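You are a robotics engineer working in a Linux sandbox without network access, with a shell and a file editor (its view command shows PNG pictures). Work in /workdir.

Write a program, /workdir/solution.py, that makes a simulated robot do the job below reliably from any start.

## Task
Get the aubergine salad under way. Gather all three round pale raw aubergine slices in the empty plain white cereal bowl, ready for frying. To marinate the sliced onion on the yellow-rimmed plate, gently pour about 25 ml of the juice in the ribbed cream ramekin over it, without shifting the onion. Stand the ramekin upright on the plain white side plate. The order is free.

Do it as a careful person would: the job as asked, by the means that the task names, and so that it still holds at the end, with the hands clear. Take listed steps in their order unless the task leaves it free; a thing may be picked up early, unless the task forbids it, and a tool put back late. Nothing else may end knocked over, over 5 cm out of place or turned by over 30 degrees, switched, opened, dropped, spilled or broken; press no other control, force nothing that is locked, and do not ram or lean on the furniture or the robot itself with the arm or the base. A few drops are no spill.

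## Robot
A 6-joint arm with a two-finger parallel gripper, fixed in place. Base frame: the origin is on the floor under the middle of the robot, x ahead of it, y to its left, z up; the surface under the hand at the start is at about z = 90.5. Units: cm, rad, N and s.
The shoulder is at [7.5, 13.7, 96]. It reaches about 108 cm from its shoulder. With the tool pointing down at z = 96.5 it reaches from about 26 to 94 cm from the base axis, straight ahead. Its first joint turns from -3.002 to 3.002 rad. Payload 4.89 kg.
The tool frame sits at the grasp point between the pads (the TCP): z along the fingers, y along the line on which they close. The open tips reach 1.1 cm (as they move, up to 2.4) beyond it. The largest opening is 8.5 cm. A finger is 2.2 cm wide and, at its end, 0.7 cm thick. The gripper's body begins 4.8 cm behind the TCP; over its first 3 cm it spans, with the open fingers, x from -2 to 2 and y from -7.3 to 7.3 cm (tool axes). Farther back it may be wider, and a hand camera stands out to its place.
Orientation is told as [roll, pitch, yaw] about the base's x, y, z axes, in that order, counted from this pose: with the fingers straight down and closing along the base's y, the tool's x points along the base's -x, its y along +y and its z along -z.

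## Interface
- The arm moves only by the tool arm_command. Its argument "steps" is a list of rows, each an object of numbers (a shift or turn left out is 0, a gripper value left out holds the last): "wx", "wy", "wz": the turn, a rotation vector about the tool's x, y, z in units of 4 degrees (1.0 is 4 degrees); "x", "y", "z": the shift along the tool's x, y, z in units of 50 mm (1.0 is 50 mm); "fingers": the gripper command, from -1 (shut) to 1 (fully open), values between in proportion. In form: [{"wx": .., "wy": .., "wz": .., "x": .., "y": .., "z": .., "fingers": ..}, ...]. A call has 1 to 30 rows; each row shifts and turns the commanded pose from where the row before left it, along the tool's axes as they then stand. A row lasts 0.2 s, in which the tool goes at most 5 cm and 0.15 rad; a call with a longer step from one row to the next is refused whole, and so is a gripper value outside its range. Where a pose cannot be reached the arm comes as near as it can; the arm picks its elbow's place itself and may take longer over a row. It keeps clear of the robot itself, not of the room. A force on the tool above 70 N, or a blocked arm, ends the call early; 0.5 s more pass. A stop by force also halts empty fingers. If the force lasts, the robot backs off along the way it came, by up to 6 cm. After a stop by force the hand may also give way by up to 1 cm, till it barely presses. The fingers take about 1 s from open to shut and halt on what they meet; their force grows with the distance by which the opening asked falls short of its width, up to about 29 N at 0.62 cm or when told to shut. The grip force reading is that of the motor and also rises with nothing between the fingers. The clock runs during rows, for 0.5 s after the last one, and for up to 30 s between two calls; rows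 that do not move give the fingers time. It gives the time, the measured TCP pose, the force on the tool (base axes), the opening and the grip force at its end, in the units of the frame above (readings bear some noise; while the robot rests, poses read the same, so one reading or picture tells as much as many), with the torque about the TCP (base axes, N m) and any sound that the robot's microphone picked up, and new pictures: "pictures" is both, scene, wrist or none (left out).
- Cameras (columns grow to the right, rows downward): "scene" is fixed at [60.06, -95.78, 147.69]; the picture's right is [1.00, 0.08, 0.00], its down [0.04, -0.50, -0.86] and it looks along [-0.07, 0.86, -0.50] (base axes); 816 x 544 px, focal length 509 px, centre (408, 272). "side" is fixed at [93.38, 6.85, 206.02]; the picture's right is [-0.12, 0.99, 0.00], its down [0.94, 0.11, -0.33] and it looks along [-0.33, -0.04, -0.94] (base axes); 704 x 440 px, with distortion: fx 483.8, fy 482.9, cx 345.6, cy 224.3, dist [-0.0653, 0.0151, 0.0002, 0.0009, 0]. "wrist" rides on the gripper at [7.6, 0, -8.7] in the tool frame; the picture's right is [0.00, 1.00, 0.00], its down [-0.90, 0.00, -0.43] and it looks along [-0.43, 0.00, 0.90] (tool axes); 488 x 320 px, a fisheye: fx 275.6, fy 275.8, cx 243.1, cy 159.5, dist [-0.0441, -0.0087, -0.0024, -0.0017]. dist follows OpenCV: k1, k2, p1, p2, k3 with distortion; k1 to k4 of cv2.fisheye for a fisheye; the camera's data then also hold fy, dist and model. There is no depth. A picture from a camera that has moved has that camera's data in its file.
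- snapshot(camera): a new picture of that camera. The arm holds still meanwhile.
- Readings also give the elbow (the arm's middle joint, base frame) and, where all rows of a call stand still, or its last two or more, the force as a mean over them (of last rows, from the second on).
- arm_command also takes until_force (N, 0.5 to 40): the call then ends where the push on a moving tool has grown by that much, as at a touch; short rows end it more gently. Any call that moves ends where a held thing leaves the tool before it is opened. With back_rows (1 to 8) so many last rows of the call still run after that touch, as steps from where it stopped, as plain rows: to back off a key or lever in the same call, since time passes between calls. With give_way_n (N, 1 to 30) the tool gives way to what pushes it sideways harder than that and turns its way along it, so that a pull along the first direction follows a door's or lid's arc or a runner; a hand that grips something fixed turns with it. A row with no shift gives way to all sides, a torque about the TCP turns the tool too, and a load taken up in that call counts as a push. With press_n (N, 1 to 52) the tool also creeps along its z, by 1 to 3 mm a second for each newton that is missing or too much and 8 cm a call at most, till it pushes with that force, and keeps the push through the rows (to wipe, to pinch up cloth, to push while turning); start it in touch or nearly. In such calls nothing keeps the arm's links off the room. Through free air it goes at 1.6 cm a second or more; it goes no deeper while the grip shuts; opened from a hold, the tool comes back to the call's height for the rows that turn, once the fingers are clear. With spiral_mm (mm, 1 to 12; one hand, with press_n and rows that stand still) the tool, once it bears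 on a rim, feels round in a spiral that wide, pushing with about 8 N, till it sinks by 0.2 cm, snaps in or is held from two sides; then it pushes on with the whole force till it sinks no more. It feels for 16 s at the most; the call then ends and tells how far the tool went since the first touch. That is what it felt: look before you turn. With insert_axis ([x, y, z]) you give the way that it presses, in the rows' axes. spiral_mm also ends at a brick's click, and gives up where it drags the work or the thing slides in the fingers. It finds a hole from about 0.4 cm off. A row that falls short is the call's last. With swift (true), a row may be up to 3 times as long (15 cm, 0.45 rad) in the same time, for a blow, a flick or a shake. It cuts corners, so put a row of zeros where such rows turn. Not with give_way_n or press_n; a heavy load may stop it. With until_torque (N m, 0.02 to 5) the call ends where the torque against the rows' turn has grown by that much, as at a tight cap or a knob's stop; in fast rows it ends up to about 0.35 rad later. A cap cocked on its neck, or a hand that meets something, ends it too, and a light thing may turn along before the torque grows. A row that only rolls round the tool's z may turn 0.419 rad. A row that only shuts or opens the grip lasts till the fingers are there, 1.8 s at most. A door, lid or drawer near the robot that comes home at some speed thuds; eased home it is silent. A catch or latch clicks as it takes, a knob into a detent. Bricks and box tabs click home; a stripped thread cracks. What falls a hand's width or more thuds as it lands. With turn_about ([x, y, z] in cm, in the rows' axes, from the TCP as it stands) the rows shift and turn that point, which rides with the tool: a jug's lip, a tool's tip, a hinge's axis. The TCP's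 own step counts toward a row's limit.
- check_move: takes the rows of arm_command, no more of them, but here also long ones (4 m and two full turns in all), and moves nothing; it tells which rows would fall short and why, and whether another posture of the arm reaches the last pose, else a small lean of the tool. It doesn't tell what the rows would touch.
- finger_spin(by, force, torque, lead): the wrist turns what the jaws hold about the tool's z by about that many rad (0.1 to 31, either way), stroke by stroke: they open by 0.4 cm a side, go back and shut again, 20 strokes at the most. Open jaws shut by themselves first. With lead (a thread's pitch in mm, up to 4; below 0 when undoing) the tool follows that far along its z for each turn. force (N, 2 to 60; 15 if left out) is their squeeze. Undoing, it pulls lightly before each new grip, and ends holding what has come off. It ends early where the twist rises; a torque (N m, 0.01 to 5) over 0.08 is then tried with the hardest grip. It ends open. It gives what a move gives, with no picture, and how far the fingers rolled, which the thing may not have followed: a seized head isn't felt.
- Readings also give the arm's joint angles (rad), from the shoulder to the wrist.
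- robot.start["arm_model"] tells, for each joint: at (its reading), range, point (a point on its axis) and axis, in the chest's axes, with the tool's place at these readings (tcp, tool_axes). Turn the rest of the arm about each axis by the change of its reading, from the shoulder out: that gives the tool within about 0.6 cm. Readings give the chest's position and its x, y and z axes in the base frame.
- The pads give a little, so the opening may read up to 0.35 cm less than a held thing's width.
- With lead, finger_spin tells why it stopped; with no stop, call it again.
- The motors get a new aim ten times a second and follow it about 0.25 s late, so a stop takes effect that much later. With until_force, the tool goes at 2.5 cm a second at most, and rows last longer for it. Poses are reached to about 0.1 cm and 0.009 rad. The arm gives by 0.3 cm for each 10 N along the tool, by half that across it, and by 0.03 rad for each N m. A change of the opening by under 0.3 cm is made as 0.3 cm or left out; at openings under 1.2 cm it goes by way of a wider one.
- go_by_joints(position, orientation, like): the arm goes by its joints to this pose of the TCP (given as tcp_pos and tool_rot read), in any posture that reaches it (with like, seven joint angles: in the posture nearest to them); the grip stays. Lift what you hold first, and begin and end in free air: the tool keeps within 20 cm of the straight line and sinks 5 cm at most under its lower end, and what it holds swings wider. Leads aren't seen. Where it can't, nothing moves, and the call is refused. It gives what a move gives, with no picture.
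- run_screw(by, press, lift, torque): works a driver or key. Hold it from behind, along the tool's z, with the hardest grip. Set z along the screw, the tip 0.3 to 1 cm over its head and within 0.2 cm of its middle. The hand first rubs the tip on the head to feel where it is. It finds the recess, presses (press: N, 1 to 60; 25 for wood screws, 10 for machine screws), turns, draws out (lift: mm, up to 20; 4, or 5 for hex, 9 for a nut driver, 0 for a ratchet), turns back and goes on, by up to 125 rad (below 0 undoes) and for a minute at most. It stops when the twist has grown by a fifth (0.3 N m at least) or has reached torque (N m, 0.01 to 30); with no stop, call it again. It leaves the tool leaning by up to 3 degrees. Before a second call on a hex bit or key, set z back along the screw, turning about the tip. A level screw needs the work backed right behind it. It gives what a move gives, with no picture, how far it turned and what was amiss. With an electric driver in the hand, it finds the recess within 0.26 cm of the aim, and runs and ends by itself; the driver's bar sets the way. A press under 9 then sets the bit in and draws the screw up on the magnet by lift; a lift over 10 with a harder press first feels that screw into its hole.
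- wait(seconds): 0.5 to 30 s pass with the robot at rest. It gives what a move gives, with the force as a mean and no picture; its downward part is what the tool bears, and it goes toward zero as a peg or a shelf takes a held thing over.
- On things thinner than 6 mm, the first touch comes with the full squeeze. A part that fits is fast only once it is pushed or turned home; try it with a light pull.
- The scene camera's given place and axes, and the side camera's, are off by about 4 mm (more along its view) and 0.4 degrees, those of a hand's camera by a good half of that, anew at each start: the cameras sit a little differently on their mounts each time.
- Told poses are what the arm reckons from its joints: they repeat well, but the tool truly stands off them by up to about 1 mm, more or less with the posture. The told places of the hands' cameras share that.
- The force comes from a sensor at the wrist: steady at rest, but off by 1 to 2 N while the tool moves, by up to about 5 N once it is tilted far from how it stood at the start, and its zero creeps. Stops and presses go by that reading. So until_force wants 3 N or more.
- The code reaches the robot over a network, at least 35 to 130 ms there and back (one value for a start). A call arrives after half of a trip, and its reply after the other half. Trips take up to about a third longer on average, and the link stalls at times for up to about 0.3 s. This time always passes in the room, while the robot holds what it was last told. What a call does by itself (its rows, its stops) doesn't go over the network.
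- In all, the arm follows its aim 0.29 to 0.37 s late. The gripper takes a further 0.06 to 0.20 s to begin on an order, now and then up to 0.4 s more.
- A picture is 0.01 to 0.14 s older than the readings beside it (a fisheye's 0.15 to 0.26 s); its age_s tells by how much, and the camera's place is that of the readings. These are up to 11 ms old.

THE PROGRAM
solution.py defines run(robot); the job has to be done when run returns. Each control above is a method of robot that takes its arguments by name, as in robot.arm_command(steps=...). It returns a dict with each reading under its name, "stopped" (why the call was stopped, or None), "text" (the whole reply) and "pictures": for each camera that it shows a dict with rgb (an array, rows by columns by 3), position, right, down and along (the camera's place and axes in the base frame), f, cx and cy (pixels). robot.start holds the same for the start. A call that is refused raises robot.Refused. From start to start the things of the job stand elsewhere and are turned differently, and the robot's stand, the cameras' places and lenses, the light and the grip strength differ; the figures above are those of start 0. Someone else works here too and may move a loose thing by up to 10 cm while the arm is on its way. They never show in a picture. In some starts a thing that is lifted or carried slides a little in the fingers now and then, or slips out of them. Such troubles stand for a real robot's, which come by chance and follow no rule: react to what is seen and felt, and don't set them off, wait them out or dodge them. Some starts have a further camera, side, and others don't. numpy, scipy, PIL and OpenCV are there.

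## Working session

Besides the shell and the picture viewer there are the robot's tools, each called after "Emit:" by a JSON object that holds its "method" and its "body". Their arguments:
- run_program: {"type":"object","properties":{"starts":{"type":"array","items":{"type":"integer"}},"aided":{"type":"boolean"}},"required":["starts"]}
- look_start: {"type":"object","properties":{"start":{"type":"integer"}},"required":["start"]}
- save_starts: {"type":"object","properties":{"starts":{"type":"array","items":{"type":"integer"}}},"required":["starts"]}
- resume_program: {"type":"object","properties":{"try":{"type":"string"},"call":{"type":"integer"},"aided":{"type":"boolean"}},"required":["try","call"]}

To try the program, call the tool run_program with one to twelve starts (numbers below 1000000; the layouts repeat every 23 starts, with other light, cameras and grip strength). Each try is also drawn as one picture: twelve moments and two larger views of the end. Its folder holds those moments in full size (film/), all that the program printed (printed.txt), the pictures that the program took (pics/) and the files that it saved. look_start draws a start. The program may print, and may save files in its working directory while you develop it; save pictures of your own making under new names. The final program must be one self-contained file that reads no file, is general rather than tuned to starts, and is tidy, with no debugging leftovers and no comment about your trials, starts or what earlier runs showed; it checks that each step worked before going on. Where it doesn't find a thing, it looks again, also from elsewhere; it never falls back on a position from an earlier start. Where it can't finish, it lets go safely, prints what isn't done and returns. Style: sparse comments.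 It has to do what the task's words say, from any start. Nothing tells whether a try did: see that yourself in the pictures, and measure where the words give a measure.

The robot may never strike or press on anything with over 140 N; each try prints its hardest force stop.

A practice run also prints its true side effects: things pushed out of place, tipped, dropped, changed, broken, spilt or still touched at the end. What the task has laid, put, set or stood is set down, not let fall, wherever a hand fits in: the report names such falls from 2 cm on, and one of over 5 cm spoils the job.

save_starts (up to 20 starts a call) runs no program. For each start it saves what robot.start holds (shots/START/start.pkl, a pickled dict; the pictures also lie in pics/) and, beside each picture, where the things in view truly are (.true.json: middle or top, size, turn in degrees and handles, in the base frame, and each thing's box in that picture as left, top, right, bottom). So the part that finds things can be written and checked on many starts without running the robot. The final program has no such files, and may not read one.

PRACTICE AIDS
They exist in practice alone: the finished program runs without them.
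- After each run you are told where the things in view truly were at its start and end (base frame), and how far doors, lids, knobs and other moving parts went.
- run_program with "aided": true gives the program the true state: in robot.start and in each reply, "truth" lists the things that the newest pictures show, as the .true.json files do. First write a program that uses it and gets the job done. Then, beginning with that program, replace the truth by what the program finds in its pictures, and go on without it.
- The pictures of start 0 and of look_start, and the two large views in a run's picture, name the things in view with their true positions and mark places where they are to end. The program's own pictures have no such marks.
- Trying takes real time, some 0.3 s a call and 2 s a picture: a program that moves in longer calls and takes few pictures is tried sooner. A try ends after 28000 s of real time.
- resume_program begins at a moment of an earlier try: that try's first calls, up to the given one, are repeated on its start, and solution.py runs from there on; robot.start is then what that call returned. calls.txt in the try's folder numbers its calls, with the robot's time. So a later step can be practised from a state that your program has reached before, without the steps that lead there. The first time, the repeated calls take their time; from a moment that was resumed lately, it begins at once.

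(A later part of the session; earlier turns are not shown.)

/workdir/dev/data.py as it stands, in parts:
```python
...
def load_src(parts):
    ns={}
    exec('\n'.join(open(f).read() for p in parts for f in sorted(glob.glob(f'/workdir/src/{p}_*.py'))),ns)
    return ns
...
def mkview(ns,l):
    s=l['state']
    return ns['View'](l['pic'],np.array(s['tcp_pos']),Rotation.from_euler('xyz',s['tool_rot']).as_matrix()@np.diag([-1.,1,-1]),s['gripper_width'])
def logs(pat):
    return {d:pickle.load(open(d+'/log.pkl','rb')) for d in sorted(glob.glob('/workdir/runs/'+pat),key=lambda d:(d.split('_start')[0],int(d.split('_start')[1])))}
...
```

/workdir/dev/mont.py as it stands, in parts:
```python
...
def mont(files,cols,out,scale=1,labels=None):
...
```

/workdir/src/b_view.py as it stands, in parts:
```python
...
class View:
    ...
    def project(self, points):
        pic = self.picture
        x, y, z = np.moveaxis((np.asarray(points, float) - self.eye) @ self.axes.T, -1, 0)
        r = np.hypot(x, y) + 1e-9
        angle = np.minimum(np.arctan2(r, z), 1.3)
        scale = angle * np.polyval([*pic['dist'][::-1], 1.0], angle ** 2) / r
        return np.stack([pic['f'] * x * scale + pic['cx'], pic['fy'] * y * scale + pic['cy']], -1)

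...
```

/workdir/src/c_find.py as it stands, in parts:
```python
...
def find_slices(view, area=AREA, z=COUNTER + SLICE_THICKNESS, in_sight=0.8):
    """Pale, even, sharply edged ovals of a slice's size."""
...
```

View /workdir/dev/a.png

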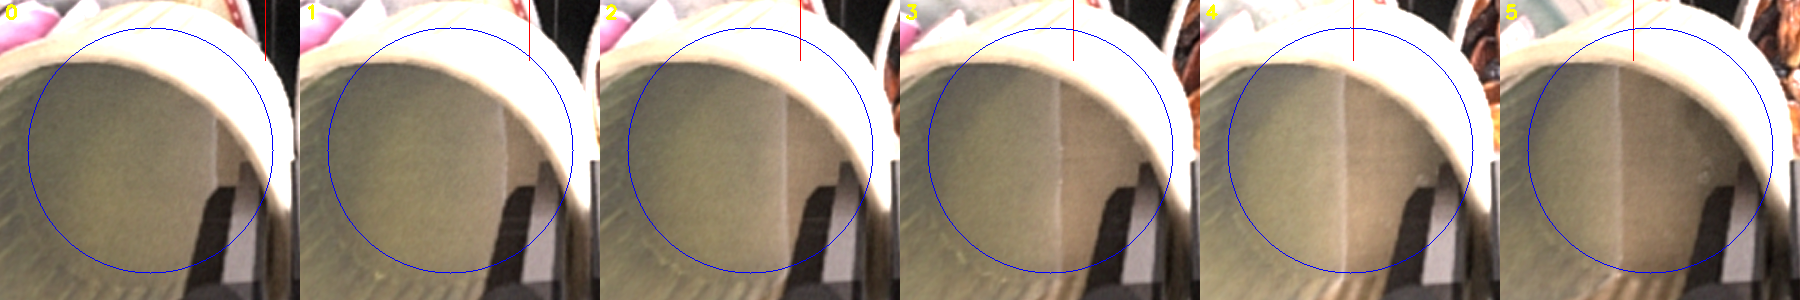

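```bash
cd /workdir; ls; ls src dev runs; cat src/a_head.py src/b_view.py
```

```text
dev
pics
runs
shots
solution.py
src
start0
dev:
a.png
b.png
base.py
cam.py
cands.pkl
data.py
e1.py
e2.py
e3.py
e4.py
mont.py
scene0.png
showlog.py
side0.png
side1.png
summ.py
t1.py
t2.py
t3.py
t4.py
t5.py
t6.py
t7.py
t8.py
t9.py
wrist0.png
wrist1.png

runs:
003_start0
004_start0
005_start0
006_start1
006_start10
006_start11
006_start12
006_start2
006_start3
006_start4
006_start5
006_start6
006_start7
006_start8
006_start9

src:
a_head.py
b_view.py
c_find.py
d_cup.py
"""Aubergine slices into the bowl, 25 ml of juice over the onion, the ramekin onto the side plate."""
import copy
from collections import namedtuple

import cv2
import numpy as np
from scipy.ndimage import gaussian_filter1d, map_coordinates, maximum_filter
from scipy.optimize import least_squares
from scipy.spatial.transform import Rotation

DOWN = np.diag([-1.0, 1.0, -1.0])
UP = np.array([0.0, 0.0, 1.0])
COUNTER = 90.5
AREA = ((25.0, 105.0), (-70.0, 80.0))
OPEN = 8.5

Dish = namedtuple('Dish', 'radius height')
DISHES = {
    'ramekin': Dish(4.47, 4.6),
    'bowl': Dish(7.45, 6.8),
    'side plate': Dish(9.95, 2.0),
    'onion plate': Dish(11.6, 2.6),
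    'other dish': Dish(8.1, 4.6),
}
SLICE_AXES = np.array([5.15, 4.13])
SLICE_THICKNESS = 0.6
Slice = namedtuple('Slice', 'xy yaw axes')


class Unfinished(Exception):
    pass


def turn(axis, angle):
    return Rotation.from_rotvec(np.asarray(axis, float) * angle).as_matrix()


def unit(v):
    return v / (np.linalg.norm(v, axis=-1, keepdims=True) + 1e-12)


def at(xy, z):
    return np.array([xy[0], xy[1], z], float)


def gap(a, b):
    return float(np.hypot(a[0] - b[0], a[1] - b[1]))


def spokes(count):
    angle = np.arange(count) * 2 * np.pi / count
    return np.stack([np.cos(angle), np.sin(angle), np.zeros(count)], -1)


def tip_reach(opening):
    """How far the finger tips stand beyond the TCP; they swing on 5.75 cm links."""
    return np.sqrt(5.75 ** 2 - (3.7 - (OPEN - opening) / 2) ** 2) - 3.3


# ---------------------------------------------------------------- pictures

class View:
    """A wrist picture with its fisheye geometry and the part that the gripper leaves free."""

    def __init__(self, picture, tcp, rot, opening):
        self.picture, self.tcp, self.rot = picture, tcp, rot
        self.eye = np.asarray(picture['position'], float)
        self.axes = np.array([picture['right'], picture['down'], picture['along']], float)
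        self.rgb = cv2.GaussianBlur(np.asarray(picture['rgb'], np.float32), (0, 0), 0.7)
        self.grey = self.rgb @ np.float32([0.5, 0.4, 0.1])
        self.free = self._free_pixels(opening)

    def project(self, points):
        pic = self.picture
        x, y, z = np.moveaxis((np.asarray(points, float) - self.eye) @ self.axes.T, -1, 0)
        r = np.hypot(x, y) + 1e-9
        angle = np.minimum(np.arctan2(r, z), 1.3)
        scale = angle * np.polyval([*pic['dist'][::-1], 1.0], angle ** 2) / r
        return np.stack([pic['f'] * x * scale + pic['cx'], pic['fy'] * y * scale + pic['cy']], -1)

    def _free_pixels(self, opening):
        y, tip = opening / 2, tip_reach(opening)
        parts = [(1.1, [(y, tip), (y + 0.75, tip), (y + 0.75, tip - 3.8), (y, tip - 3.8)]),
                 (0.7, [(y + 0.7, tip - 0.3), (y + 1.4, tip - 2.4), (y + 1.4, tip - 4.4), (y, tip - 4.4)]),
                 (1.9, [(y + 0.1, tip - 4.3), (y + 1.3, tip - 4.3), (2.2, -7.8), (0, -7.8)]),
                 (1.1, [(y + 1, tip - 4.7), (y + 3.1, tip - 4.8), (7, -7.5), (3, -7.5)]),
                 (3.0, [(0, -6.2), (4, -6.2), (4, -8), (0, -8)])]
        hand = np.zeros(self.grey.shape, np.uint8)
        for half, outline in parts:
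            for side in (-1, 1):
                corners = np.array([(x, side * a, b) for x in (-half, half) for a, b in outline])
                pixels = self.project(self.tcp + corners @ self.rot.T)
                cv2.fillConvexPoly(hand, cv2.convexHull(np.int32(np.round(pixels))), 1)
        rows, cols = hand.shape
        v, u = np.indices(hand.shape)
        free = (np.hypot(u - cols / 2, v - rows / 2) < 0.54 * cols) & (u > 1) & (v > 1)
        return np.uint8(free & (u < cols - 2) & (v < rows - 2) & (cv2.dilate(hand, np.ones((11, 11))) == 0))

    def without(self, points):
        """The same view with a held thing, given by points of its hull, blanked out."""
        other = copy.copy(self)
        other.free = self.free.copy()
        hull = cv2.convexHull(np.int32(np.round(self.project(points))))
        cv2.fillConvexPoly(other.free, hull, 0)
        cv2.polylines(other.free, [hull], True, 0, 9)
        return other

    def sees(self, pixels):
        return map_coordinates(self.free, [pixels[..., 1], pixels[..., 0]], order=0) > 0

    def colours(self, points):
        """The colours at those of the points that are in sight."""
        pixels = self.project(np.reshape(points, (-1, 3)))
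        pixels = np.int32(np.round(pixels[self.sees(pixels)]))
        return self.rgb[pixels[:, 1], pixels[:, 0]]

    def edges(self, points, outward, reach):
        """Near each point, the best step from bright to dark along outward: pixel, normal, height."""
        pixels = self.project(points)
        along = self.project(points + 0.02 * outward[0]) - pixels
        normal = unit(along[:, ::-1] * [1, -1])
        normal *= np.sign(np.sum(normal * (self.project(points + 0.02 * outward[1]) - pixels), 1))[:, None]
        steps = np.arange(-reach - 2, reach + 2.1, 0.5)
        line = pixels[:, None] + steps[:, None] * normal[:, None]
        profile = map_coordinates(self.grey, [line[..., 1], line[..., 0]], order=1, mode='nearest')
        fall = -gaussian_filter1d(profile, 1.5, axis=1, order=1, mode='nearest') * 2 * self.sees(line)
        best = 3 + np.argmax((fall * (1 - 0.4 * (steps / steps[-1]) ** 2))[:, 3:-3], 1)
        a, b, c = (fall[np.arange(len(best)), best + k] for k in (-1, 0, 1))
        shift = np.clip(0.5 * (a - c) / np.minimum(a - 2 * b + c, -1e-6), -1, 1)
        found = pixels + (steps[best] + 0.5 * shift)[:, None] * normal
        return found, normal, np.where(self.sees(pixels) & (np.minimum(a, c) > 0), b, 0.0)


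def ring_peaks(view, z, radius, width, area, cell=0.25, count=6):
    """Middles of bright-on-dark rings in the plane at height z, the best first."""
    xs, ys = (np.arange(low - radius, high + radius, cell) for low, high in area)
    x, y = np.meshgrid(xs, ys, indexing='ij')
    pixels = np.float32(view.project(np.stack([x, y, np.full_like(x, z)], -1)))
    seen = np.float32(view.sees(pixels))
    plan = cv2.GaussianBlur(cv2.remap(view.grey, pixels, None, cv2.INTER_LINEAR), (0, 0), 1.0)
    gx, gy = np.gradient(plan)
    weight = seen / (np.hypot(gx, gy) + 4.0)
    k = np.arange(-int((radius + 1) / cell), int((radius + 1) / cell) + 1) * cell
    kx, ky = np.meshgrid(k, k, indexing='ij')
    r = np.hypot(kx, ky) + 1e-6
    ring = np.exp(-0.5 * ((r - radius) / width) ** 2)
    ring /= ring.sum()

    def spread(image, kernel):
        return cv2.filter2D(np.float32(image), -1, np.float32(kernel), borderType=cv2.BORDER_CONSTANT)

    score = -spread(gx * weight, ring * kx / r) - spread(gy * weight, ring * ky / r)
    score /= np.maximum(spread(seen, ring), 0.6)
    i, j = np.nonzero((score == maximum_filter(score, int(2.5 / cell))) & (score > 0.2))
    order = np.argsort(-score[i, j])[:count]
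    return [np.array([xs[i[n]], ys[j[n]]]) for n in order]


def fit_outline(view, shape, guess, slack, reaches):
    """Fits a level closed curve to edges; gives its values, the share in sight and the share on an edge."""
    values = np.array(guess, float)
    for reach in reaches:
        points = shape(values)
        tangent = unit(np.roll(points, -1, 0) - np.roll(points, 1, 0))
        found, normal, height = view.edges(points, (tangent, np.cross(tangent, UP)), reach)
        good = height > 4
        if good.sum() < 12:
            return values, 0.0, 0.0

        def misfit(v):
            return np.sum((view.project(shape(v)) - found) * normal, 1)

        values = least_squares(lambda v: np.r_[misfit(v)[good], (v - guess) / slack], values,
                               loss='cauchy', f_scale=max(0.7, reach / 4), max_nfev=20).x
    seen = view.sees(view.project(shape(values)))
    return values, seen.mean(), np.sum(seen & good & (abs(misfit(values)) < 1.3)) / max(seen.sum(), 1)


def around(xy, reach):
    return (xy[0] - reach, xy[0] + reach), (xy[1] - reach, xy[1] + reach)


def ring_colours(view, xy, z, radii):
    return view.colours(at(xy, z) + np.multiply.outer(radii, spokes(48)))
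```

```bash
cd /workdir; cat src/c_find.py src/d_cup.py
```

```text
def yellowness(colours):
    red, green, blue = np.median(colours, 0)
    return (red + green - 2 * blue) / 2 / max((red + green + blue) / 3, 1.0)


def looks_like(view, kind, xy):
    """Tells the dishes apart by the brightness, evenness and colour of their middle, flank and brim."""
    radius, height = DISHES[kind]
    middle, flank, brim, rim = (ring_colours(view, xy, COUNTER + height, np.linspace(a, b, 5) * radius)
                                for a, b in ((0, 0.45), (0.5, 0.7), (0.78, 0.88), (0.92, 0.96)))
    if min(len(flank), len(brim), len(rim)) < 20:
        return False
    white = max(np.percentile(part.mean(1), 85) for part in (flank, brim, rim))

    def light(part):
        return np.median(part.mean(1)) / white

    def even(part):
        low, high = np.percentile(part.mean(1), [15, 85])
        return low / max(high, 1.0)

    yellow_brim = yellowness(brim) - yellowness(flank) > 0.07
    if kind == 'ramekin':
        if len(middle) < 20:
            return False
        red, green, _ = np.median(middle, 0)
        return light(middle) < 0.68 and even(middle) > 0.5 and red < 1.17 * green
    if kind == 'bowl':
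        return min(light(flank), light(brim)) > 0.6 and even(flank) > 0.5 and abs(yellowness(flank)) < 0.3
    if kind == 'side plate':
        return light(flank) > 0.72 and even(flank) > 0.6 and not yellow_brim and abs(yellowness(flank)) < 0.3
    if kind == 'onion plate':
        return light(brim) > 0.65 and yellow_brim
    return light(flank) < 0.62 and even(flank) < 0.6


def find_dish(view, kind, area=AREA, in_sight=0.7):
    """The middle of that dish's rim and how well it shows, or None."""
    radius, height = DISHES[kind]
    z = COUNTER + height - 0.1
    best = None
    for xy in ring_peaks(view, z, radius, 0.3, area, count=4):
        values, seen, sharp = fit_outline(view, lambda v: at(v, z) + v[2] * spokes(90), [*xy, radius],
                                          np.array([3, 3, 0.1]), (6, 3))
        distance = np.linalg.norm(at(values, z) - view.eye)
        misfit = abs(values[2] - radius - 0.002 * distance) / (0.1 + 0.03 * radius)
        if seen < in_sight or sharp < (0.65 if kind == 'ramekin' else 0.8) or misfit > 1:
            continue
        quality = seen * sharp * (1 - 0.3 * misfit) * ((view.eye[2] - z) / distance) ** 2
        if looks_like(view, kind, values) and (best is None or quality > best[1]):
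            best = values[:2], quality
    return best


def oval(values, z, count=48):
    angle = np.arange(count) * 2 * np.pi / count
    radius = values[2] + values[3] * np.cos(2 * angle) + values[4] * np.sin(2 * angle)
    return at(values, z) + radius[:, None] * spokes(count)


def find_slices(view, area=AREA, z=COUNTER + SLICE_THICKNESS, in_sight=0.8):
    """Pale, even, sharply edged ovals of a slice's size."""
    radius = SLICE_AXES.sum() / 4
    found = []
    for xy in ring_peaks(view, z, radius, 0.3, area, count=14):
        inside = ring_colours(view, xy, z, np.linspace(0.2, 1.4, 4))
        outside = ring_colours(view, xy, z, [3.2, 3.5])
        if len(inside) < 60 or len(outside) < 25:
            continue
        low, high = np.percentile(inside.mean(1), [10, 90])
        if low < 0.75 * high or np.median(outside.mean(1)) > 0.58 * low or not -0.08 < yellowness(inside) < 0.5:
            continue
        distance = np.linalg.norm(at(xy, z) - view.eye)
        values, seen, sharp = fit_outline(view, lambda v: oval(v, z), [*xy, radius, 0, 0],
                                          np.array([2, 2, 0.5, 0.5, 0.5]), (max(4, round(190 / distance)), 3))
        stretch = np.hypot(values[3], values[4])
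        if seen < in_sight or sharp < 0.8 or abs(values[2] - radius) > 0.22 or not 0.1 < stretch < 0.4:
            continue
        blur = 0.012 * distance
        inner, outer = (view.colours(oval(values + [0, 0, step, 0, 0], z)).mean(1) for step in (-blur, blur))
        if min(len(inner), len(outer)) < 12 or np.median(inner) - np.median(outer) < 0.6 * (low - np.median(outside)):
            continue
        if all(gap(values, other.xy) > 2 for other in found):
            found.append(Slice(values[:2], np.arctan2(values[4], values[3]) / 2,
                               2 * (values[2] + np.array([stretch, -stretch]))))
    return found


# ---------------------------------------------------------------- the ramekin and its juice

class Cup:
    """The ramekin as a body of revolution: top is the middle of its mouth, axis points up out of it.

    depth is how far below the mouth the juice's level plane crosses the axis.
    """
    RIM, BEAD = 4.31, 0.22
    FOOT, FOOT_DEPTH, FOOT_ROUND = 4.0, 4.46, 0.3
    BORE, TAPER = 4.09, 0.1
    FLOOR = 4.0

    def __init__(self, top, axis=UP, depth=2.4):
        self.top, self.axis, self.depth = np.array(top, float), unit(np.array(axis, float)), depth

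    def radials(self, count):
        first = unit(np.cross([0.0, 1.0, 0.0], self.axis))
        return spokes(count)[:, :2] @ np.array([first, np.cross(self.axis, first)])

    def hull(self):
        out = self.radials(24)
        return np.concatenate([self.top + (self.RIM + self.BEAD) * out,
                               self.top - DISHES['ramekin'].height * self.axis + 4.15 * out])

    def _outline(self, eye, out, radius, depth, rounding, side):
        """Where the line of sight grazes a rounded ring, on its outer (1) or inner (-1) side."""
        core = self.top + radius * out - depth * self.axis
        sight = core - eye
        normal = side * unit(np.sum(sight * out, 1)[:, None] * self.axis - (sight @ self.axis)[:, None] * out)
        return core + rounding * normal, normal

    def curves(self, eye, count=120):
        """Outer rim, inner rim, foot and shore line: points, tangents, the way to the dark side, visibility."""
        out = self.radials(count)
        level = self.top[2] - self.depth * self.axis[2]
        down = (self.top[2] + self.BORE * out[:, 2] - level) / (self.axis[2] + self.TAPER * out[:, 2])
        shore = self.top + (self.BORE - self.TAPER * down)[:, None] * out - down[:, None] * self.axis
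        outer, outer_dark = self._outline(eye, out, self.RIM, self.BEAD, self.BEAD, 1)
        inner, inner_dark = self._outline(eye, out, self.RIM, self.BEAD, self.BEAD, -1)
        foot, foot_dark = self._outline(eye, out, self.FOOT, self.FOOT_DEPTH, self.FOOT_ROUND, 1)
        facing = np.sum(unit(eye - outer) * (out - self.TAPER * self.axis), 1)
        behind = inner + (inner - eye) * ((level - inner[:, 2]) / (inner[:, 2] - eye[2]))[:, None]
        through = shore + (eye - shore) * (down / ((eye - shore) @ self.axis))[:, None]
        return (np.concatenate([outer, inner, foot, shore]), np.tile(np.cross(self.axis, out), (4, 1)),
                np.concatenate([outer_dark, inner_dark, foot_dark, -out]),
                np.array([facing < -0.04,
                          np.linalg.norm(behind - self.top + self.depth * self.axis, axis=1) < 3.6,
                          facing > 0.12,
                          np.linalg.norm(through - self.top, axis=1) < 3.85]))


def fit_cup(view, guess, shift, lean, reaches=(10, 5, 3), sink=1.0):
    """Fits place, lean and juice level; gives the cup and, for each curve, the share found on an edge."""
    across = guess.radials(4)[:2]
    slack = np.array([shift, shift, shift, lean, lean, sink])

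    def cup(v):
        return Cup(guess.top + v[:3], guess.axis + v[3:5] @ across, guess.depth + v[5])

    values = np.zeros(6)
    for reach in reaches:
        points, tangent, dark, visible = cup(values).curves(view.eye)
        found, normal, height = view.edges(points, (tangent, dark), reach)
        visible = visible.ravel() & view.sees(view.project(points))
        weight = np.clip((height - 2) / 6, 0, 1) * visible

        def misfit(v):
            return np.sum((view.project(cup(v).curves(view.eye)[0]) - found) * normal, 1)

        values = least_squares(lambda v: np.r_[misfit(v) * weight, v / slack], values, loss='cauchy',
                               f_scale=max(0.5, reach / 5), x_scale=[1, 1, 1, 0.2, 0.2, 1], max_nfev=15).x
    hits = ((abs(misfit(values)) < 1.2) & (weight > 0)).reshape(4, -1).sum(1)
    return cup(values), hits / np.maximum(visible.reshape(4, -1).sum(1), 8)
```

```bash
cd /workdir; cat dev/base.py dev/data.py dev/t9.py dev/t5.py dev/showlog.py dev/mont.py; ls dev
```

```text
import numpy as np, cv2, pickle
from scipy.spatial.transform import Rotation as Rot
R0=np.diag([-1.,1,-1])
def Rz(a): return Rot.from_rotvec([0,0,a]).as_matrix()
def Ry(a): return Rot.from_rotvec([0,a,0]).as_matrix()
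def Rx(a): return Rot.from_rotvec([a,0,0]).as_matrix()
def tip(w): return 1.1+np.sqrt(5.75**2-(3.7-(8.5-w)/2)**2)-4.4
class Arm:
    def __init__(s,robot):
        s.r=robot; s.last=robot.start; s.log=[]
    @property
    def p(s): return np.array(s.last['tcp_pos'],float)
    @property
    def R(s): return Rot.from_euler('xyz',s.last['tool_rot']).as_matrix()@R0
    def show(s,tag=''):
        l=s.last
        print(tag,'t',l['time_s'],'p',l['tcp_pos'],'rot',l['tool_rot'],'F',l['force'],'T',l['wrist_torque'],'w',l['gripper_width'],l['finger_force'],l['stopped'])
    def cmd(s,rows,**k):
        s.last=s.r.arm_command(steps=rows,**k); return s.last
    def go(s,p,R=None,step=4.0,turn=0.12,fingers=None,**k):
        R=s.R if R is None else R
        p=np.array(p,float); p0=s.p; Ra=s.R
        w=Rot.from_matrix(Ra.T@R).as_rotvec()
        n=int(max(1,np.ceil(np.linalg.norm(p-p0)/step),np.ceil(np.linalg.norm(w)/turn)))
        rows=[]
        for i in range(n):
            Ri=Ra@Rot.from_rotvec(w*i/n).as_matrix()
            d=Ri.T@(p-p0)/n/5; ww=w/n/np.radians(4)
            row=dict(x=float(d[0]),y=float(d[1]),z=float(d[2]),wx=float(ww[0]),wy=float(ww[1]),wz=float(ww[2]))
            if fingers is not None: row['fingers']=fingers
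            rows.append(row)
        for i in range(0,n,30):
            s.cmd(rows[i:i+30],**k)
            if s.last['stopped']: break
        return s.last
    def snap(s,cam='wrist',tag=None):
        r=s.r.snapshot(camera=cam)
        pic=r['pictures'][cam]
        s.log.append(dict(tag=tag,cam=cam,pic=pic,state={k:v for k,v in s.last.items() if k!='pictures'},truth=r.get('truth')))
        return pic
    def wait(s,t):
        s.last=s.r.wait(seconds=t); return s.last
    def save(s):
        pickle.dump(s.log,open('log.pkl','wb'))
def truth(robot,name):
    T=robot.start['truth']
    T=T['things'] if isinstance(T,dict) else T
    return [t for t in T if t['name']==name]
CAM=np.array([7.6,0,-8.7]); CAMTILT=np.arctan2(0.4306,0.9026)
def look(a,target,h,yaw=0,lean=0):
    R=Rz(yaw)@Ry(CAMTILT-lean)@R0
    along=R@np.array([-np.sin(CAMTILT),0,np.cos(CAMTILT)])
    c=np.array(target,float)-h*along
    a.go(c-R@CAM,R)
def F(w): return float(np.clip(w/4.25-1,-1,1))
def grip(a,w,n=1):
    a.cmd([dict(fingers=F(w))]+[dict(x=0.)]*n)
def follow(a,poses,**k):
    p,R=a.p,a.R; rows=[]
    for q,S in poses:
        d=R.T@(q-p)/5; w=Rot.from_matrix(R.T@S).as_rotvec()/np.radians(4)
        rows.append(dict(x=float(d[0]),y=float(d[1]),z=float(d[2]),wx=float(w[0]),wy=float(w[1]),wz=float(w[2])))
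        p,R=q,S
    for i in range(0,len(rows),30):
        a.cmd(rows[i:i+30],**k)
        if a.last['stopped']: break
def weigh(a,t=20,tag=''):
    a.wait(1); a.wait(t); print('weigh',tag,a.last['time_s'],a.last['mean force'],a.last['wrist_torque']); return a.last['mean force']
import sys,pickle,glob,json,numpy as np
sys.path.insert(0,'/workdir/dev')
from mont import mont
def load_src(parts):
    ns={}
    exec('\n'.join(open(f).read() for p in parts for f in sorted(glob.glob(f'/workdir/src/{p}_*.py'))),ns)
    return ns
from scipy.spatial.transform import Rotation
def mkview(ns,l):
    s=l['state']
    return ns['View'](l['pic'],np.array(s['tcp_pos']),Rotation.from_euler('xyz',s['tool_rot']).as_matrix()@np.diag([-1.,1,-1]),s['gripper_width'])
def logs(pat):
    return {d:pickle.load(open(d+'/log.pkl','rb')) for d in sorted(glob.glob('/workdir/runs/'+pat),key=lambda d:(d.split('_start')[0],int(d.split('_start')[1])))}
def tr(L,name):
    return [t for t in L[0]['truth'] if t['name']==name]
import cv2
def overlay(v,c,sc=2.5,size=220):
    P,T,D,ok=c.curves(v.eye); uv=v.project(P); m=np.int32(v.project(c.top-c.axis))-size//2; m=np.clip(m,0,[488-size,320-size])
    im=cv2.resize(v.picture['rgb'][m[1]:m[1]+size,m[0]:m[0]+size,::-1],None,fx=sc,fy=sc,interpolation=cv2.INTER_CUBIC)
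    for p in uv[ok.ravel()&v.sees(uv)]: cv2.circle(im,tuple(np.int32((p-m+.5)*sc)),1,(0,0,255),-1)
    return im
from data import *
np.set_printoptions(linewidth=200,precision=3,suppress=True)
ns=load_src('abcd'); globals().update({k:v for k,v in ns.items() if k[0]!='_'})
def vol(depth,th,D,B=4.09,T=0.1):
    d=(np.arange(200)+.5)*D/200; r=B-T*d
    x=np.clip((depth-d)/max(np.tan(th),1e-6)/r,-1,1)
    return np.sum(r*r*(np.arccos(x)-x*np.sqrt(1-x*x)))*D/200
from scipy.optimize import brentq
for D in (3.8,4.0,4.2):
  for h in (0,0.15,0.3):
    o=[]
    for t in (31.6,35.5,39.5,43.3,47.6):
        th=np.radians(t); V=vol(4.15*np.tan(th)-h/np.cos(th),th,D)
        o.append(brentq(lambda d:vol(d,0.01,D)-V,0,D))
    print(D,h,np.array(o),'V0',round(vol(2.43,.01,D),1))
print('meas',[2.45,2.585,2.80,2.94,3.17])
L=list(logs('005_*').values())[0]
ims=[]
for i in (7,10,13,17,21,24):
    l=L[i]; v=mkview(ns,l); t=[t for t in l['truth'] if t['name']=='ramekin'][0]
    roll=l['state']['tool_rot'][0]+np.radians(3.5); ax=turn([1,0,0],roll)@UP
    top=v.tcp+v.rot@np.array([0.0,-4.1,0.76])
    ey=turn([1,0,0],roll)@np.array([0,1.,0])
    g=np.arange(-4.5,4.5,0.03); X,Y=np.meshgrid(g,g,indexing='ij')
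    P=top-4.0*ax+X[...,None]*np.array([1.,0,0])+Y[...,None]*ey
    im=cv2.remap(v.picture['rgb'],np.float32(v.project(P)),None,cv2.INTER_CUBIC)[...,::-1]
    im=np.uint8(np.clip(im*1.7,0,255)).copy()
    y=-4.15+4.0/np.tan(roll); cv2.line(im,(int((y+4.5)/.03),0),(int((y+4.5)/.03),60),(0,0,255),1); cv2.circle(im,(150,150),int(3.69/.03),(255,0,0),1)
    ims.append(im)
mont(ims,6,'a.png')
from data import *
import time
np.set_printoptions(linewidth=200,precision=2,suppress=True)
ns=load_src('abc'); globals().update({k:v for k,v in ns.items() if k[0]!='_'})
names={'ramekin':'ramekin','bowl':'cereal bowl','side plate':'side plate','onion plate':'yellow-rimmed plate'}
t0=time.time(); E=[]
for d,L in logs(sys.argv[1]).items():
    cnt={k:0 for k in DISHES}; sc=[0,0,0]; close=[]
    S=tr(L,'raw aubergine slice')
    for i,l in enumerate(L):
        v=mkview(ns,l)
        for k,D in DISHES.items():
            if k=='other dish':
                T=np.array(tr(L,'yellow-rimmed plate')[0]['centre'][:2])+[0,19.5]
            else: T=np.array(tr(L,names[k])[0]['centre'][:2])
            if l['tag'] in ('start','survey'):
                r=find_dish(v,k)
                if r and gap(r[0],T)>1.5: print('  FALSE',d[-7:],i,k,r,T)
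                elif r: cnt[k]+=1
            elif (l['tag'],k) in (('bowl','bowl'),('side','side plate'),('level0','ramekin'),('pre','ramekin'),('onion','onion plate')):
                r=find_dish(v,k,around(T,13),0.4)
                close.append((l['tag'],None if r is None else round(gap(r[0],T),2)))
        for s in find_slices(v):
            j=np.argmin([gap(s.xy,t['centre']) for t in S]); e=gap(s.xy,S[j]['centre'])
            if e>1.5: print('  FALSE slice',d[-7:],i,l['tag'],s)
            else:
                if l['tag'] in ('start','survey'): sc[j]+=1
                if l['tag']=='slice' and j==0: close.append(('slice',round(e,2)))
                E.append([l['tag']=='slice' and j==0,e,(np.degrees(s.yaw)-S[j]['yaw']+90)%180-90,*s.axes])
    print(d[-7:],list(cnt.values()),sc,close)
E=np.array(E)
for m in (0,1): print(np.percentile(E[E[:,0]==m][:,1:],[0,5,50,95,100],axis=0).T)
print(time.time()-t0)
import sys,pickle; sys.path.insert(0,'/workdir/dev')
from mont import mont
L=pickle.load(open(sys.argv[1]+'/log.pkl','rb'))
idx=eval(sys.argv[2]) if len(sys.argv)>2 else range(len(L))
cols=int(sys.argv[3]) if len(sys.argv)>3 else 4
sc=float(sys.argv[4]) if len(sys.argv)>4 else 1
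mont([L[i]['pic']['rgb'][...,::-1] for i in idx],cols,'/workdir/dev/a.png',sc,[f"{i} {L[i]['tag']}" for i in idx])
import sys,cv2,numpy as np
def mont(files,cols,out,scale=1,labels=None):
    ims=[]
    for i,f in enumerate(files):
        im=cv2.imread(f) if isinstance(f,str) else f
        if scale!=1: im=cv2.resize(im,None,fx=scale,fy=scale,interpolation=cv2.INTER_AREA if scale<1 else cv2.INTER_CUBIC)
        im=im.copy()
        cv2.putText(im,str(labels[i]) if labels else str(i),(5,18),0,0.6,(0,255,255),2)
        ims.append(im)
    h=max(i.shape[0] for i in ims); w=max(i.shape[1] for i in ims)
    ims=[cv2.copyMakeBorder(i,0,h-i.shape[0],0,w-i.shape[1],0) for i in ims]
    while len(ims)%cols: ims.append(np.zeros_like(ims[0]))
    cv2.imwrite(out,np.vstack([np.hstack(ims[i:i+cols]) for i in range(0,len(ims),cols)]))
a.png
b.png
base.py
cam.py
cands.pkl
data.py
e1.py
e2.py
e3.py
e4.py
mont.py
scene0.png
showlog.py
side0.png
side1.png
summ.py
t1.py
t2.py
t3.py
t4.py
t5.py
t6.py
t7.py
t8.py
t9.py
wrist0.png
wrist1.png
```

```bash
cd /workdir/dev; python3 t5.py '006_*'; cat e2.py e3.py e4.py
```

```text
_start1 [3, 1, 3, 2, 1] [3, 3, 2] [('bowl', 0.12), ('slice', 0.17), ('level0', 0.08), ('pre', 0.15), ('onion', 0.11)]
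_start2 [4, 1, 3, 2, 0] [4, 4, 3] [('bowl', 0.1), ('slice', 0.26), ('level0', 0.2), ('pre', 0.18), ('onion', 0.27)]
_start3 [4, 3, 2, 1, 1] [3, 3, 4] [('side', 0.5), ('slice', 0.25), ('level0', 0.36), ('pre', 0.46), ('onion', 0.56)]
  FALSE slice _start4 0 start Slice(xy=array([62.01, 20.24]), yaw=np.float64(-1.0425389418476145), axes=array([4.77, 4.01]))
_start4 [4, 2, 3, 1, 0] [4, 4, 3] [('bowl', 0.1), ('slice', 0.31), ('level0', 0.22), ('pre', 0.07), ('onion', 0.23)]
_start5 [4, 1, 2, 1, 2] [4, 3, 4] [('side', 0.45), ('slice', 0.35), ('level0', 0.41), ('pre', 0.42), ('onion', 0.25)]
_start6 [4, 3, 3, 2, 1] [4, 4, 4] [('bowl', 0.39), ('slice', 0.42), ('level0', 0.39), ('pre', 0.4), ('onion', 0.46)]
_start7 [3, 1, 3, 1, 2] [4, 3, 3] [('side', 0.27), ('slice', 0.23), ('level0', 0.17), ('pre', 0.25), ('onion', 0.15)]
_start8 [4, 3, 3, 2, 0] [3, 4, 4] [('bowl', 0.23), ('slice', 0.06), ('level0', 0.15), ('pre', 0.3), ('onion', 0.28)]
_start9 [4, 2, 3, 1, 1] [4, 4, 3] [('bowl', 0.36), ('slice', 0.26), ('level0', 0.36), ('pre', 0.47), ('onion', 0.38)]
start10 [3, 1, 3, 3, 2] [4, 4, 3] [('bowl', 0.2), ('slice', 0.29), ('level0', 0.22), ('pre', 0.14), ('onion', 0.04)]
start11 [4, 2, 2, 1, 2] [3, 4, 3] [('side', 0.25), ('slice', 0.09), ('level0', 0.16), ('pre', 0.4), ('onion', 0.46)]
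start12 [1, 3, 2, 1, 1] [4, 3, 4] [('side', 0.03), ('slice', 0.31), ('level0', 0.19), ('pre', 0.11), ('onion', 0.4)]
[[  0.04   0.14   0.38   0.83   1.33]
 [-10.48  -6.86  -3.45   0.3    5.57]
 [  4.6    4.79   4.97   5.13   5.21]
 [  3.71   3.89   4.     4.15   4.32]]
[[ 0.06  0.08  0.26  0.38  0.42]
 [-7.39 -7.19 -5.5  -4.6  -4.52]
 [ 4.84  4.86  5.01  5.09  5.09]
 [ 3.9   3.91  4.02  4.11  4.11]]
67.5884907245636
def F(w): return float(np.clip(w/4.25-1,-1,1))
def grip(a,w,n=1):
    a.cmd([dict(fingers=F(w))]+[dict(x=0.)]*n)
def run(robot):
    a=Arm(robot)
    bowl=np.array(truth(robot,'cereal bowl')[0]['centre'])
    a.go([50,8,120],R0)
    r=robot.arm_command(steps=[dict(x=-1.)]*12); print(r['text'])
    a.last=r
    a.go([50,8,120],R0)
    for i,(s,sq) in enumerate(zip(truth(robot,'raw aubergine slice'),(0.15,0.35,0.8))):
        c=s['centre']; yaw=np.radians((s['yaw']+90)%180-90)
        R=Rz(yaw)@R0
        a.go([c[0],c[1],104],R,fingers=F(5.6)); a.show('above'); a.snap(tag='above')
        a.go([c[0],c[1],90.5+tip(5.6)+0.8],R); a.show('low'); a.snap(tag='low')
        a.go([c[0],c[1],90.5+tip(5.6)-0.4],R,step=0.08,until_force=4); a.show('touch'); print(a.last['text'])
        a.wait(0.5); a.show('rest'); print('tip',tip(a.last['gripper_width']), a.p[2]-tip(a.last['gripper_width']))
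        a.go([c[0],c[1],90.5+tip(4.1)+0.1],R); a.show('up')
        grip(a,s['size'][1]-sq,3); a.show('grip')
        a.go([c[0],c[1],104],R,step=2); a.show('lift'); a.snap(tag='lift')
        a.go([bowl[0],bowl[1],104],R); a.show('over'); a.snap(tag='over')
        a.go([bowl[0],bowl[1],96.5],R,step=2); a.show('in')
        a.go([bowl[0],bowl[1],93],R,step=0.12,until_force=4); a.show('touch'); a.snap(tag='touch')
        a.go(a.p+[0,0,0.15],R)
        grip(a,4.9,2); a.show('open')
        a.go([bowl[0],bowl[1],106],R,step=2); a.show('out'); a.snap(tag='out')
    a.save()
def run(robot):
    a=Arm(robot)
    ram=np.array(truth(robot,'ramekin')[0]['centre']); pl=np.array(truth(robot,'yellow-rimmed plate')[0]['centre']); sp=np.array(truth(robot,'side plate')[0]['centre'])
    top=np.array([ram[0],ram[1],95.1])
    look(a,top,16,lean=0.45); a.snap(tag='level0')
    g=np.array([ram[0],ram[1]+4.15,95.7])
    a.go(g+[0,0,4],R0,fingers=F(2.2)); a.show('above'); a.snap(tag='above')
    for i in range(3): weigh(a,20,'empty')
    a.go(g,R0,step=0.4,until_force=5); a.show('down'); a.snap(tag='down')
    grip(a,0,3); a.show('grip'); a.snap(tag='grip')
    a.go(g+[0,0,4],R0,step=0.5); a.show('lift'); a.snap(tag='lift')
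    for i in range(3): weigh(a,20,'held')
    lip_t=np.array([0,-4.15-4.3,0.6])
    def pose(th):
        R=Rx(th)@R0
        lip=np.array([pl[0]-1,pl[1]+0.5,94.7+4.6*np.cos(th)])
        return lip-R@lip_t,R
    p,R=pose(0)
    a.go(p+[0,0,2],R,step=1.5); a.show('over'); a.go(p,R,step=1); a.snap(tag='over'); weigh(a,20,'0')
    cur=0
    for goal in (24,28,32,36,40,44):
        ths=list(np.arange(2,goal-6,2.))+list(np.arange(goal-6,goal+.01,0.5))
        follow(a,[pose(np.radians(t)) for t in ths]); a.show(f'tilt{goal}'); a.snap(tag=f'tilt{goal}')
        if goal in (36,40): a.snap('scene',tag=f'tilt{goal}')
        a.wait(6)
        a.snap(tag=f'held{goal}')
        follow(a,[pose(np.radians(t)) for t in np.arange(goal-2,-0.01,-2.)]); a.show('back')
        weigh(a,20,f'{goal}'); a.snap(tag=f'after{goal}')
    a.go(p+[0,0,2],R,step=1.5)
    q=np.array([sp[0],sp[1]+4.15,100.])
    a.go(q,R0,step=2); a.snap(tag='overplate')
    a.go(q-[0,0,4.5],R0,step=0.12,until_force=4); a.show('set'); a.snap(tag='set')
    grip(a,2.2,2); a.go(a.p+[0,0,6],R0,step=1); a.snap(tag='off')
    look(a,[sp[0],sp[1],96],16,lean=0.45); a.snap(tag='level1')
    look(a,pl,25,lean=0.45); a.snap(tag='plate')
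    a.save()
def run(robot):
    a=Arm(robot)
    T=robot.start['truth']
    a.log.append(dict(tag='start',cam='wrist',pic=robot.start['pictures']['wrist'],state={k:v for k,v in a.last.items() if k!='pictures'},truth=T))
    ram=np.array(truth(robot,'ramekin')[0]['centre']); pl=np.array(truth(robot,'yellow-rimmed plate')[0]['centre']); sp=np.array(truth(robot,'side plate')[0]['centre']); bowl=np.array(truth(robot,'cereal bowl')[0]['centre'])
    ys=[-25,8,40]
    if a.p[1]>8: ys=ys[::-1]
    for y in ys:
        a.go([55,y,127],Ry(0.15)@R0,step=4.8); a.snap(tag='survey')
    def side():
        a.go([sp[0],sp[1]+4,106],R0,step=4.8); a.snap(tag='side')
    def bw():
        a.go([bowl[0],bowl[1],103],R0,step=4.8); a.snap(tag='bowl')
    (bw if ys[-1]>0 else side)()
    s=truth(robot,'raw aubergine slice')[0]; c=s['centre']; yaw=np.radians((s['yaw']+90)%180-90)
    a.go([c[0],c[1],103],Rz(yaw)@R0,step=4.8,turn=0.145); a.snap(tag='slice')
    top=np.array([ram[0],ram[1],95.1])
    look(a,top,18,lean=0.45); a.snap(tag='level0')
    a.go([ram[0],ram[1]+4.15,99.7],R0,fingers=F(2.4)); a.snap(tag='pre')
    a.go([ram[0],ram[1]+4.15,104],R0)
    a.go([pl[0]-6,pl[1],110],R0,step=4.8,fingers=1); a.snap(tag='onion')
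    a.save()
```

View /workdir/start0/pics/000_side.png

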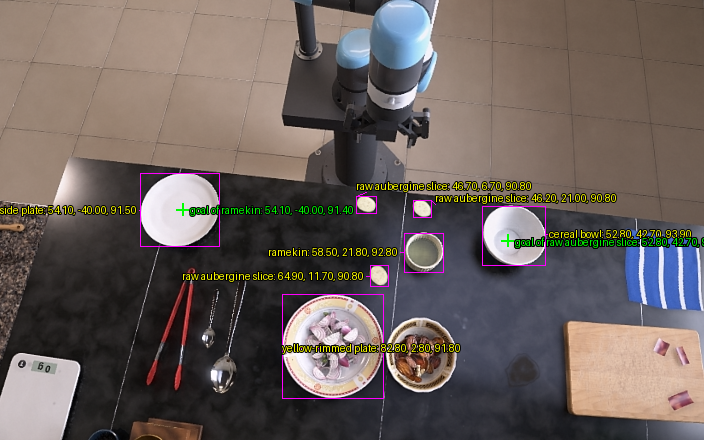

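```bash
cd /workdir/dev; cat > t10.py <<'E'
from data import *
ns=load_src('abc'); globals().update({k:v for k,v in ns.items() if k[0]!='_'})
L=list(logs('006_start4').values())[0]
for t in L[0]['truth']: print(t['name'],t.get('centre'))
v=mkview(ns,L[0]); im=L[0]['pic']['rgb'][...,::-1].copy()
for s in find_slices(v):
    p=v.project(at(s.xy,91.1)); cv2.circle(im,tuple(np.int32(p)),22,(0,0,255),1)
mont([im]+[L[i]['pic']['rgb'][...,::-1] for i in (1,2,3)],2,'a.png',1.5)
E
python3 t10.py; cat summ.py; cat ../runs/005_start0/calls.txt | head -20
```

```text
raw aubergine slice [60.6, 12.9, 90.8]
cereal bowl [58.7, 35.8, 93.9]
raw aubergine slice [44.4, 6.0, 90.8]
raw aubergine slice [62.5, 21.8, 90.8]
ramekin [55.4, 2.2, 92.8]
yellow-rimmed plate [82.8, 2.8, 91.8]
side plate [49.8, -33.0, 91.5]
teaspoon [80.0, -26.5, 91.2]
tongs [83.7, -32.6, 92.0]
import pickle,json,glob
for s in range(40):
    d=pickle.load(open(f'shots/{s}/start.pkl','rb'))
    th={}
    T=[]
    for f in glob.glob(f'shots/{s}/pics/*.true.json'):
        for t in json.load(open(f))['things']:
            k=(t['name'],tuple(t['centre']))
            if k not in th: th[k]=t
    print(s,d['tcp_pos'],d['tool_rot'],list(d['pictures']),d['chest position'], d['pictures']['scene']['position'],d['pictures']['side']['position'] if 'side' in d['pictures'] else '')
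    for k in sorted(th):
        t=th[k]; print('    ',t['name'],t['centre'],t['size'],t['yaw'],t['foot_top_z'])
1 2.6 s arm_command
2 2.7 s snapshot
3 3.8 s arm_command
4 3.8 s snapshot
5 5.4 s wait
6 26.0 s wait
7 27.5 s wait
8 48.1 s wait
9 49.7 s wait
10 70.2 s wait
11 73.1 s arm_command
12 73.2 s snapshot
13 75.1 s arm_command
14 75.2 s snapshot
15 77.5 s arm_command
16 77.5 s snapshot
17 79.1 s wait
18 99.7 s wait
19 101.2 s wait
20 121.8 s wait
```

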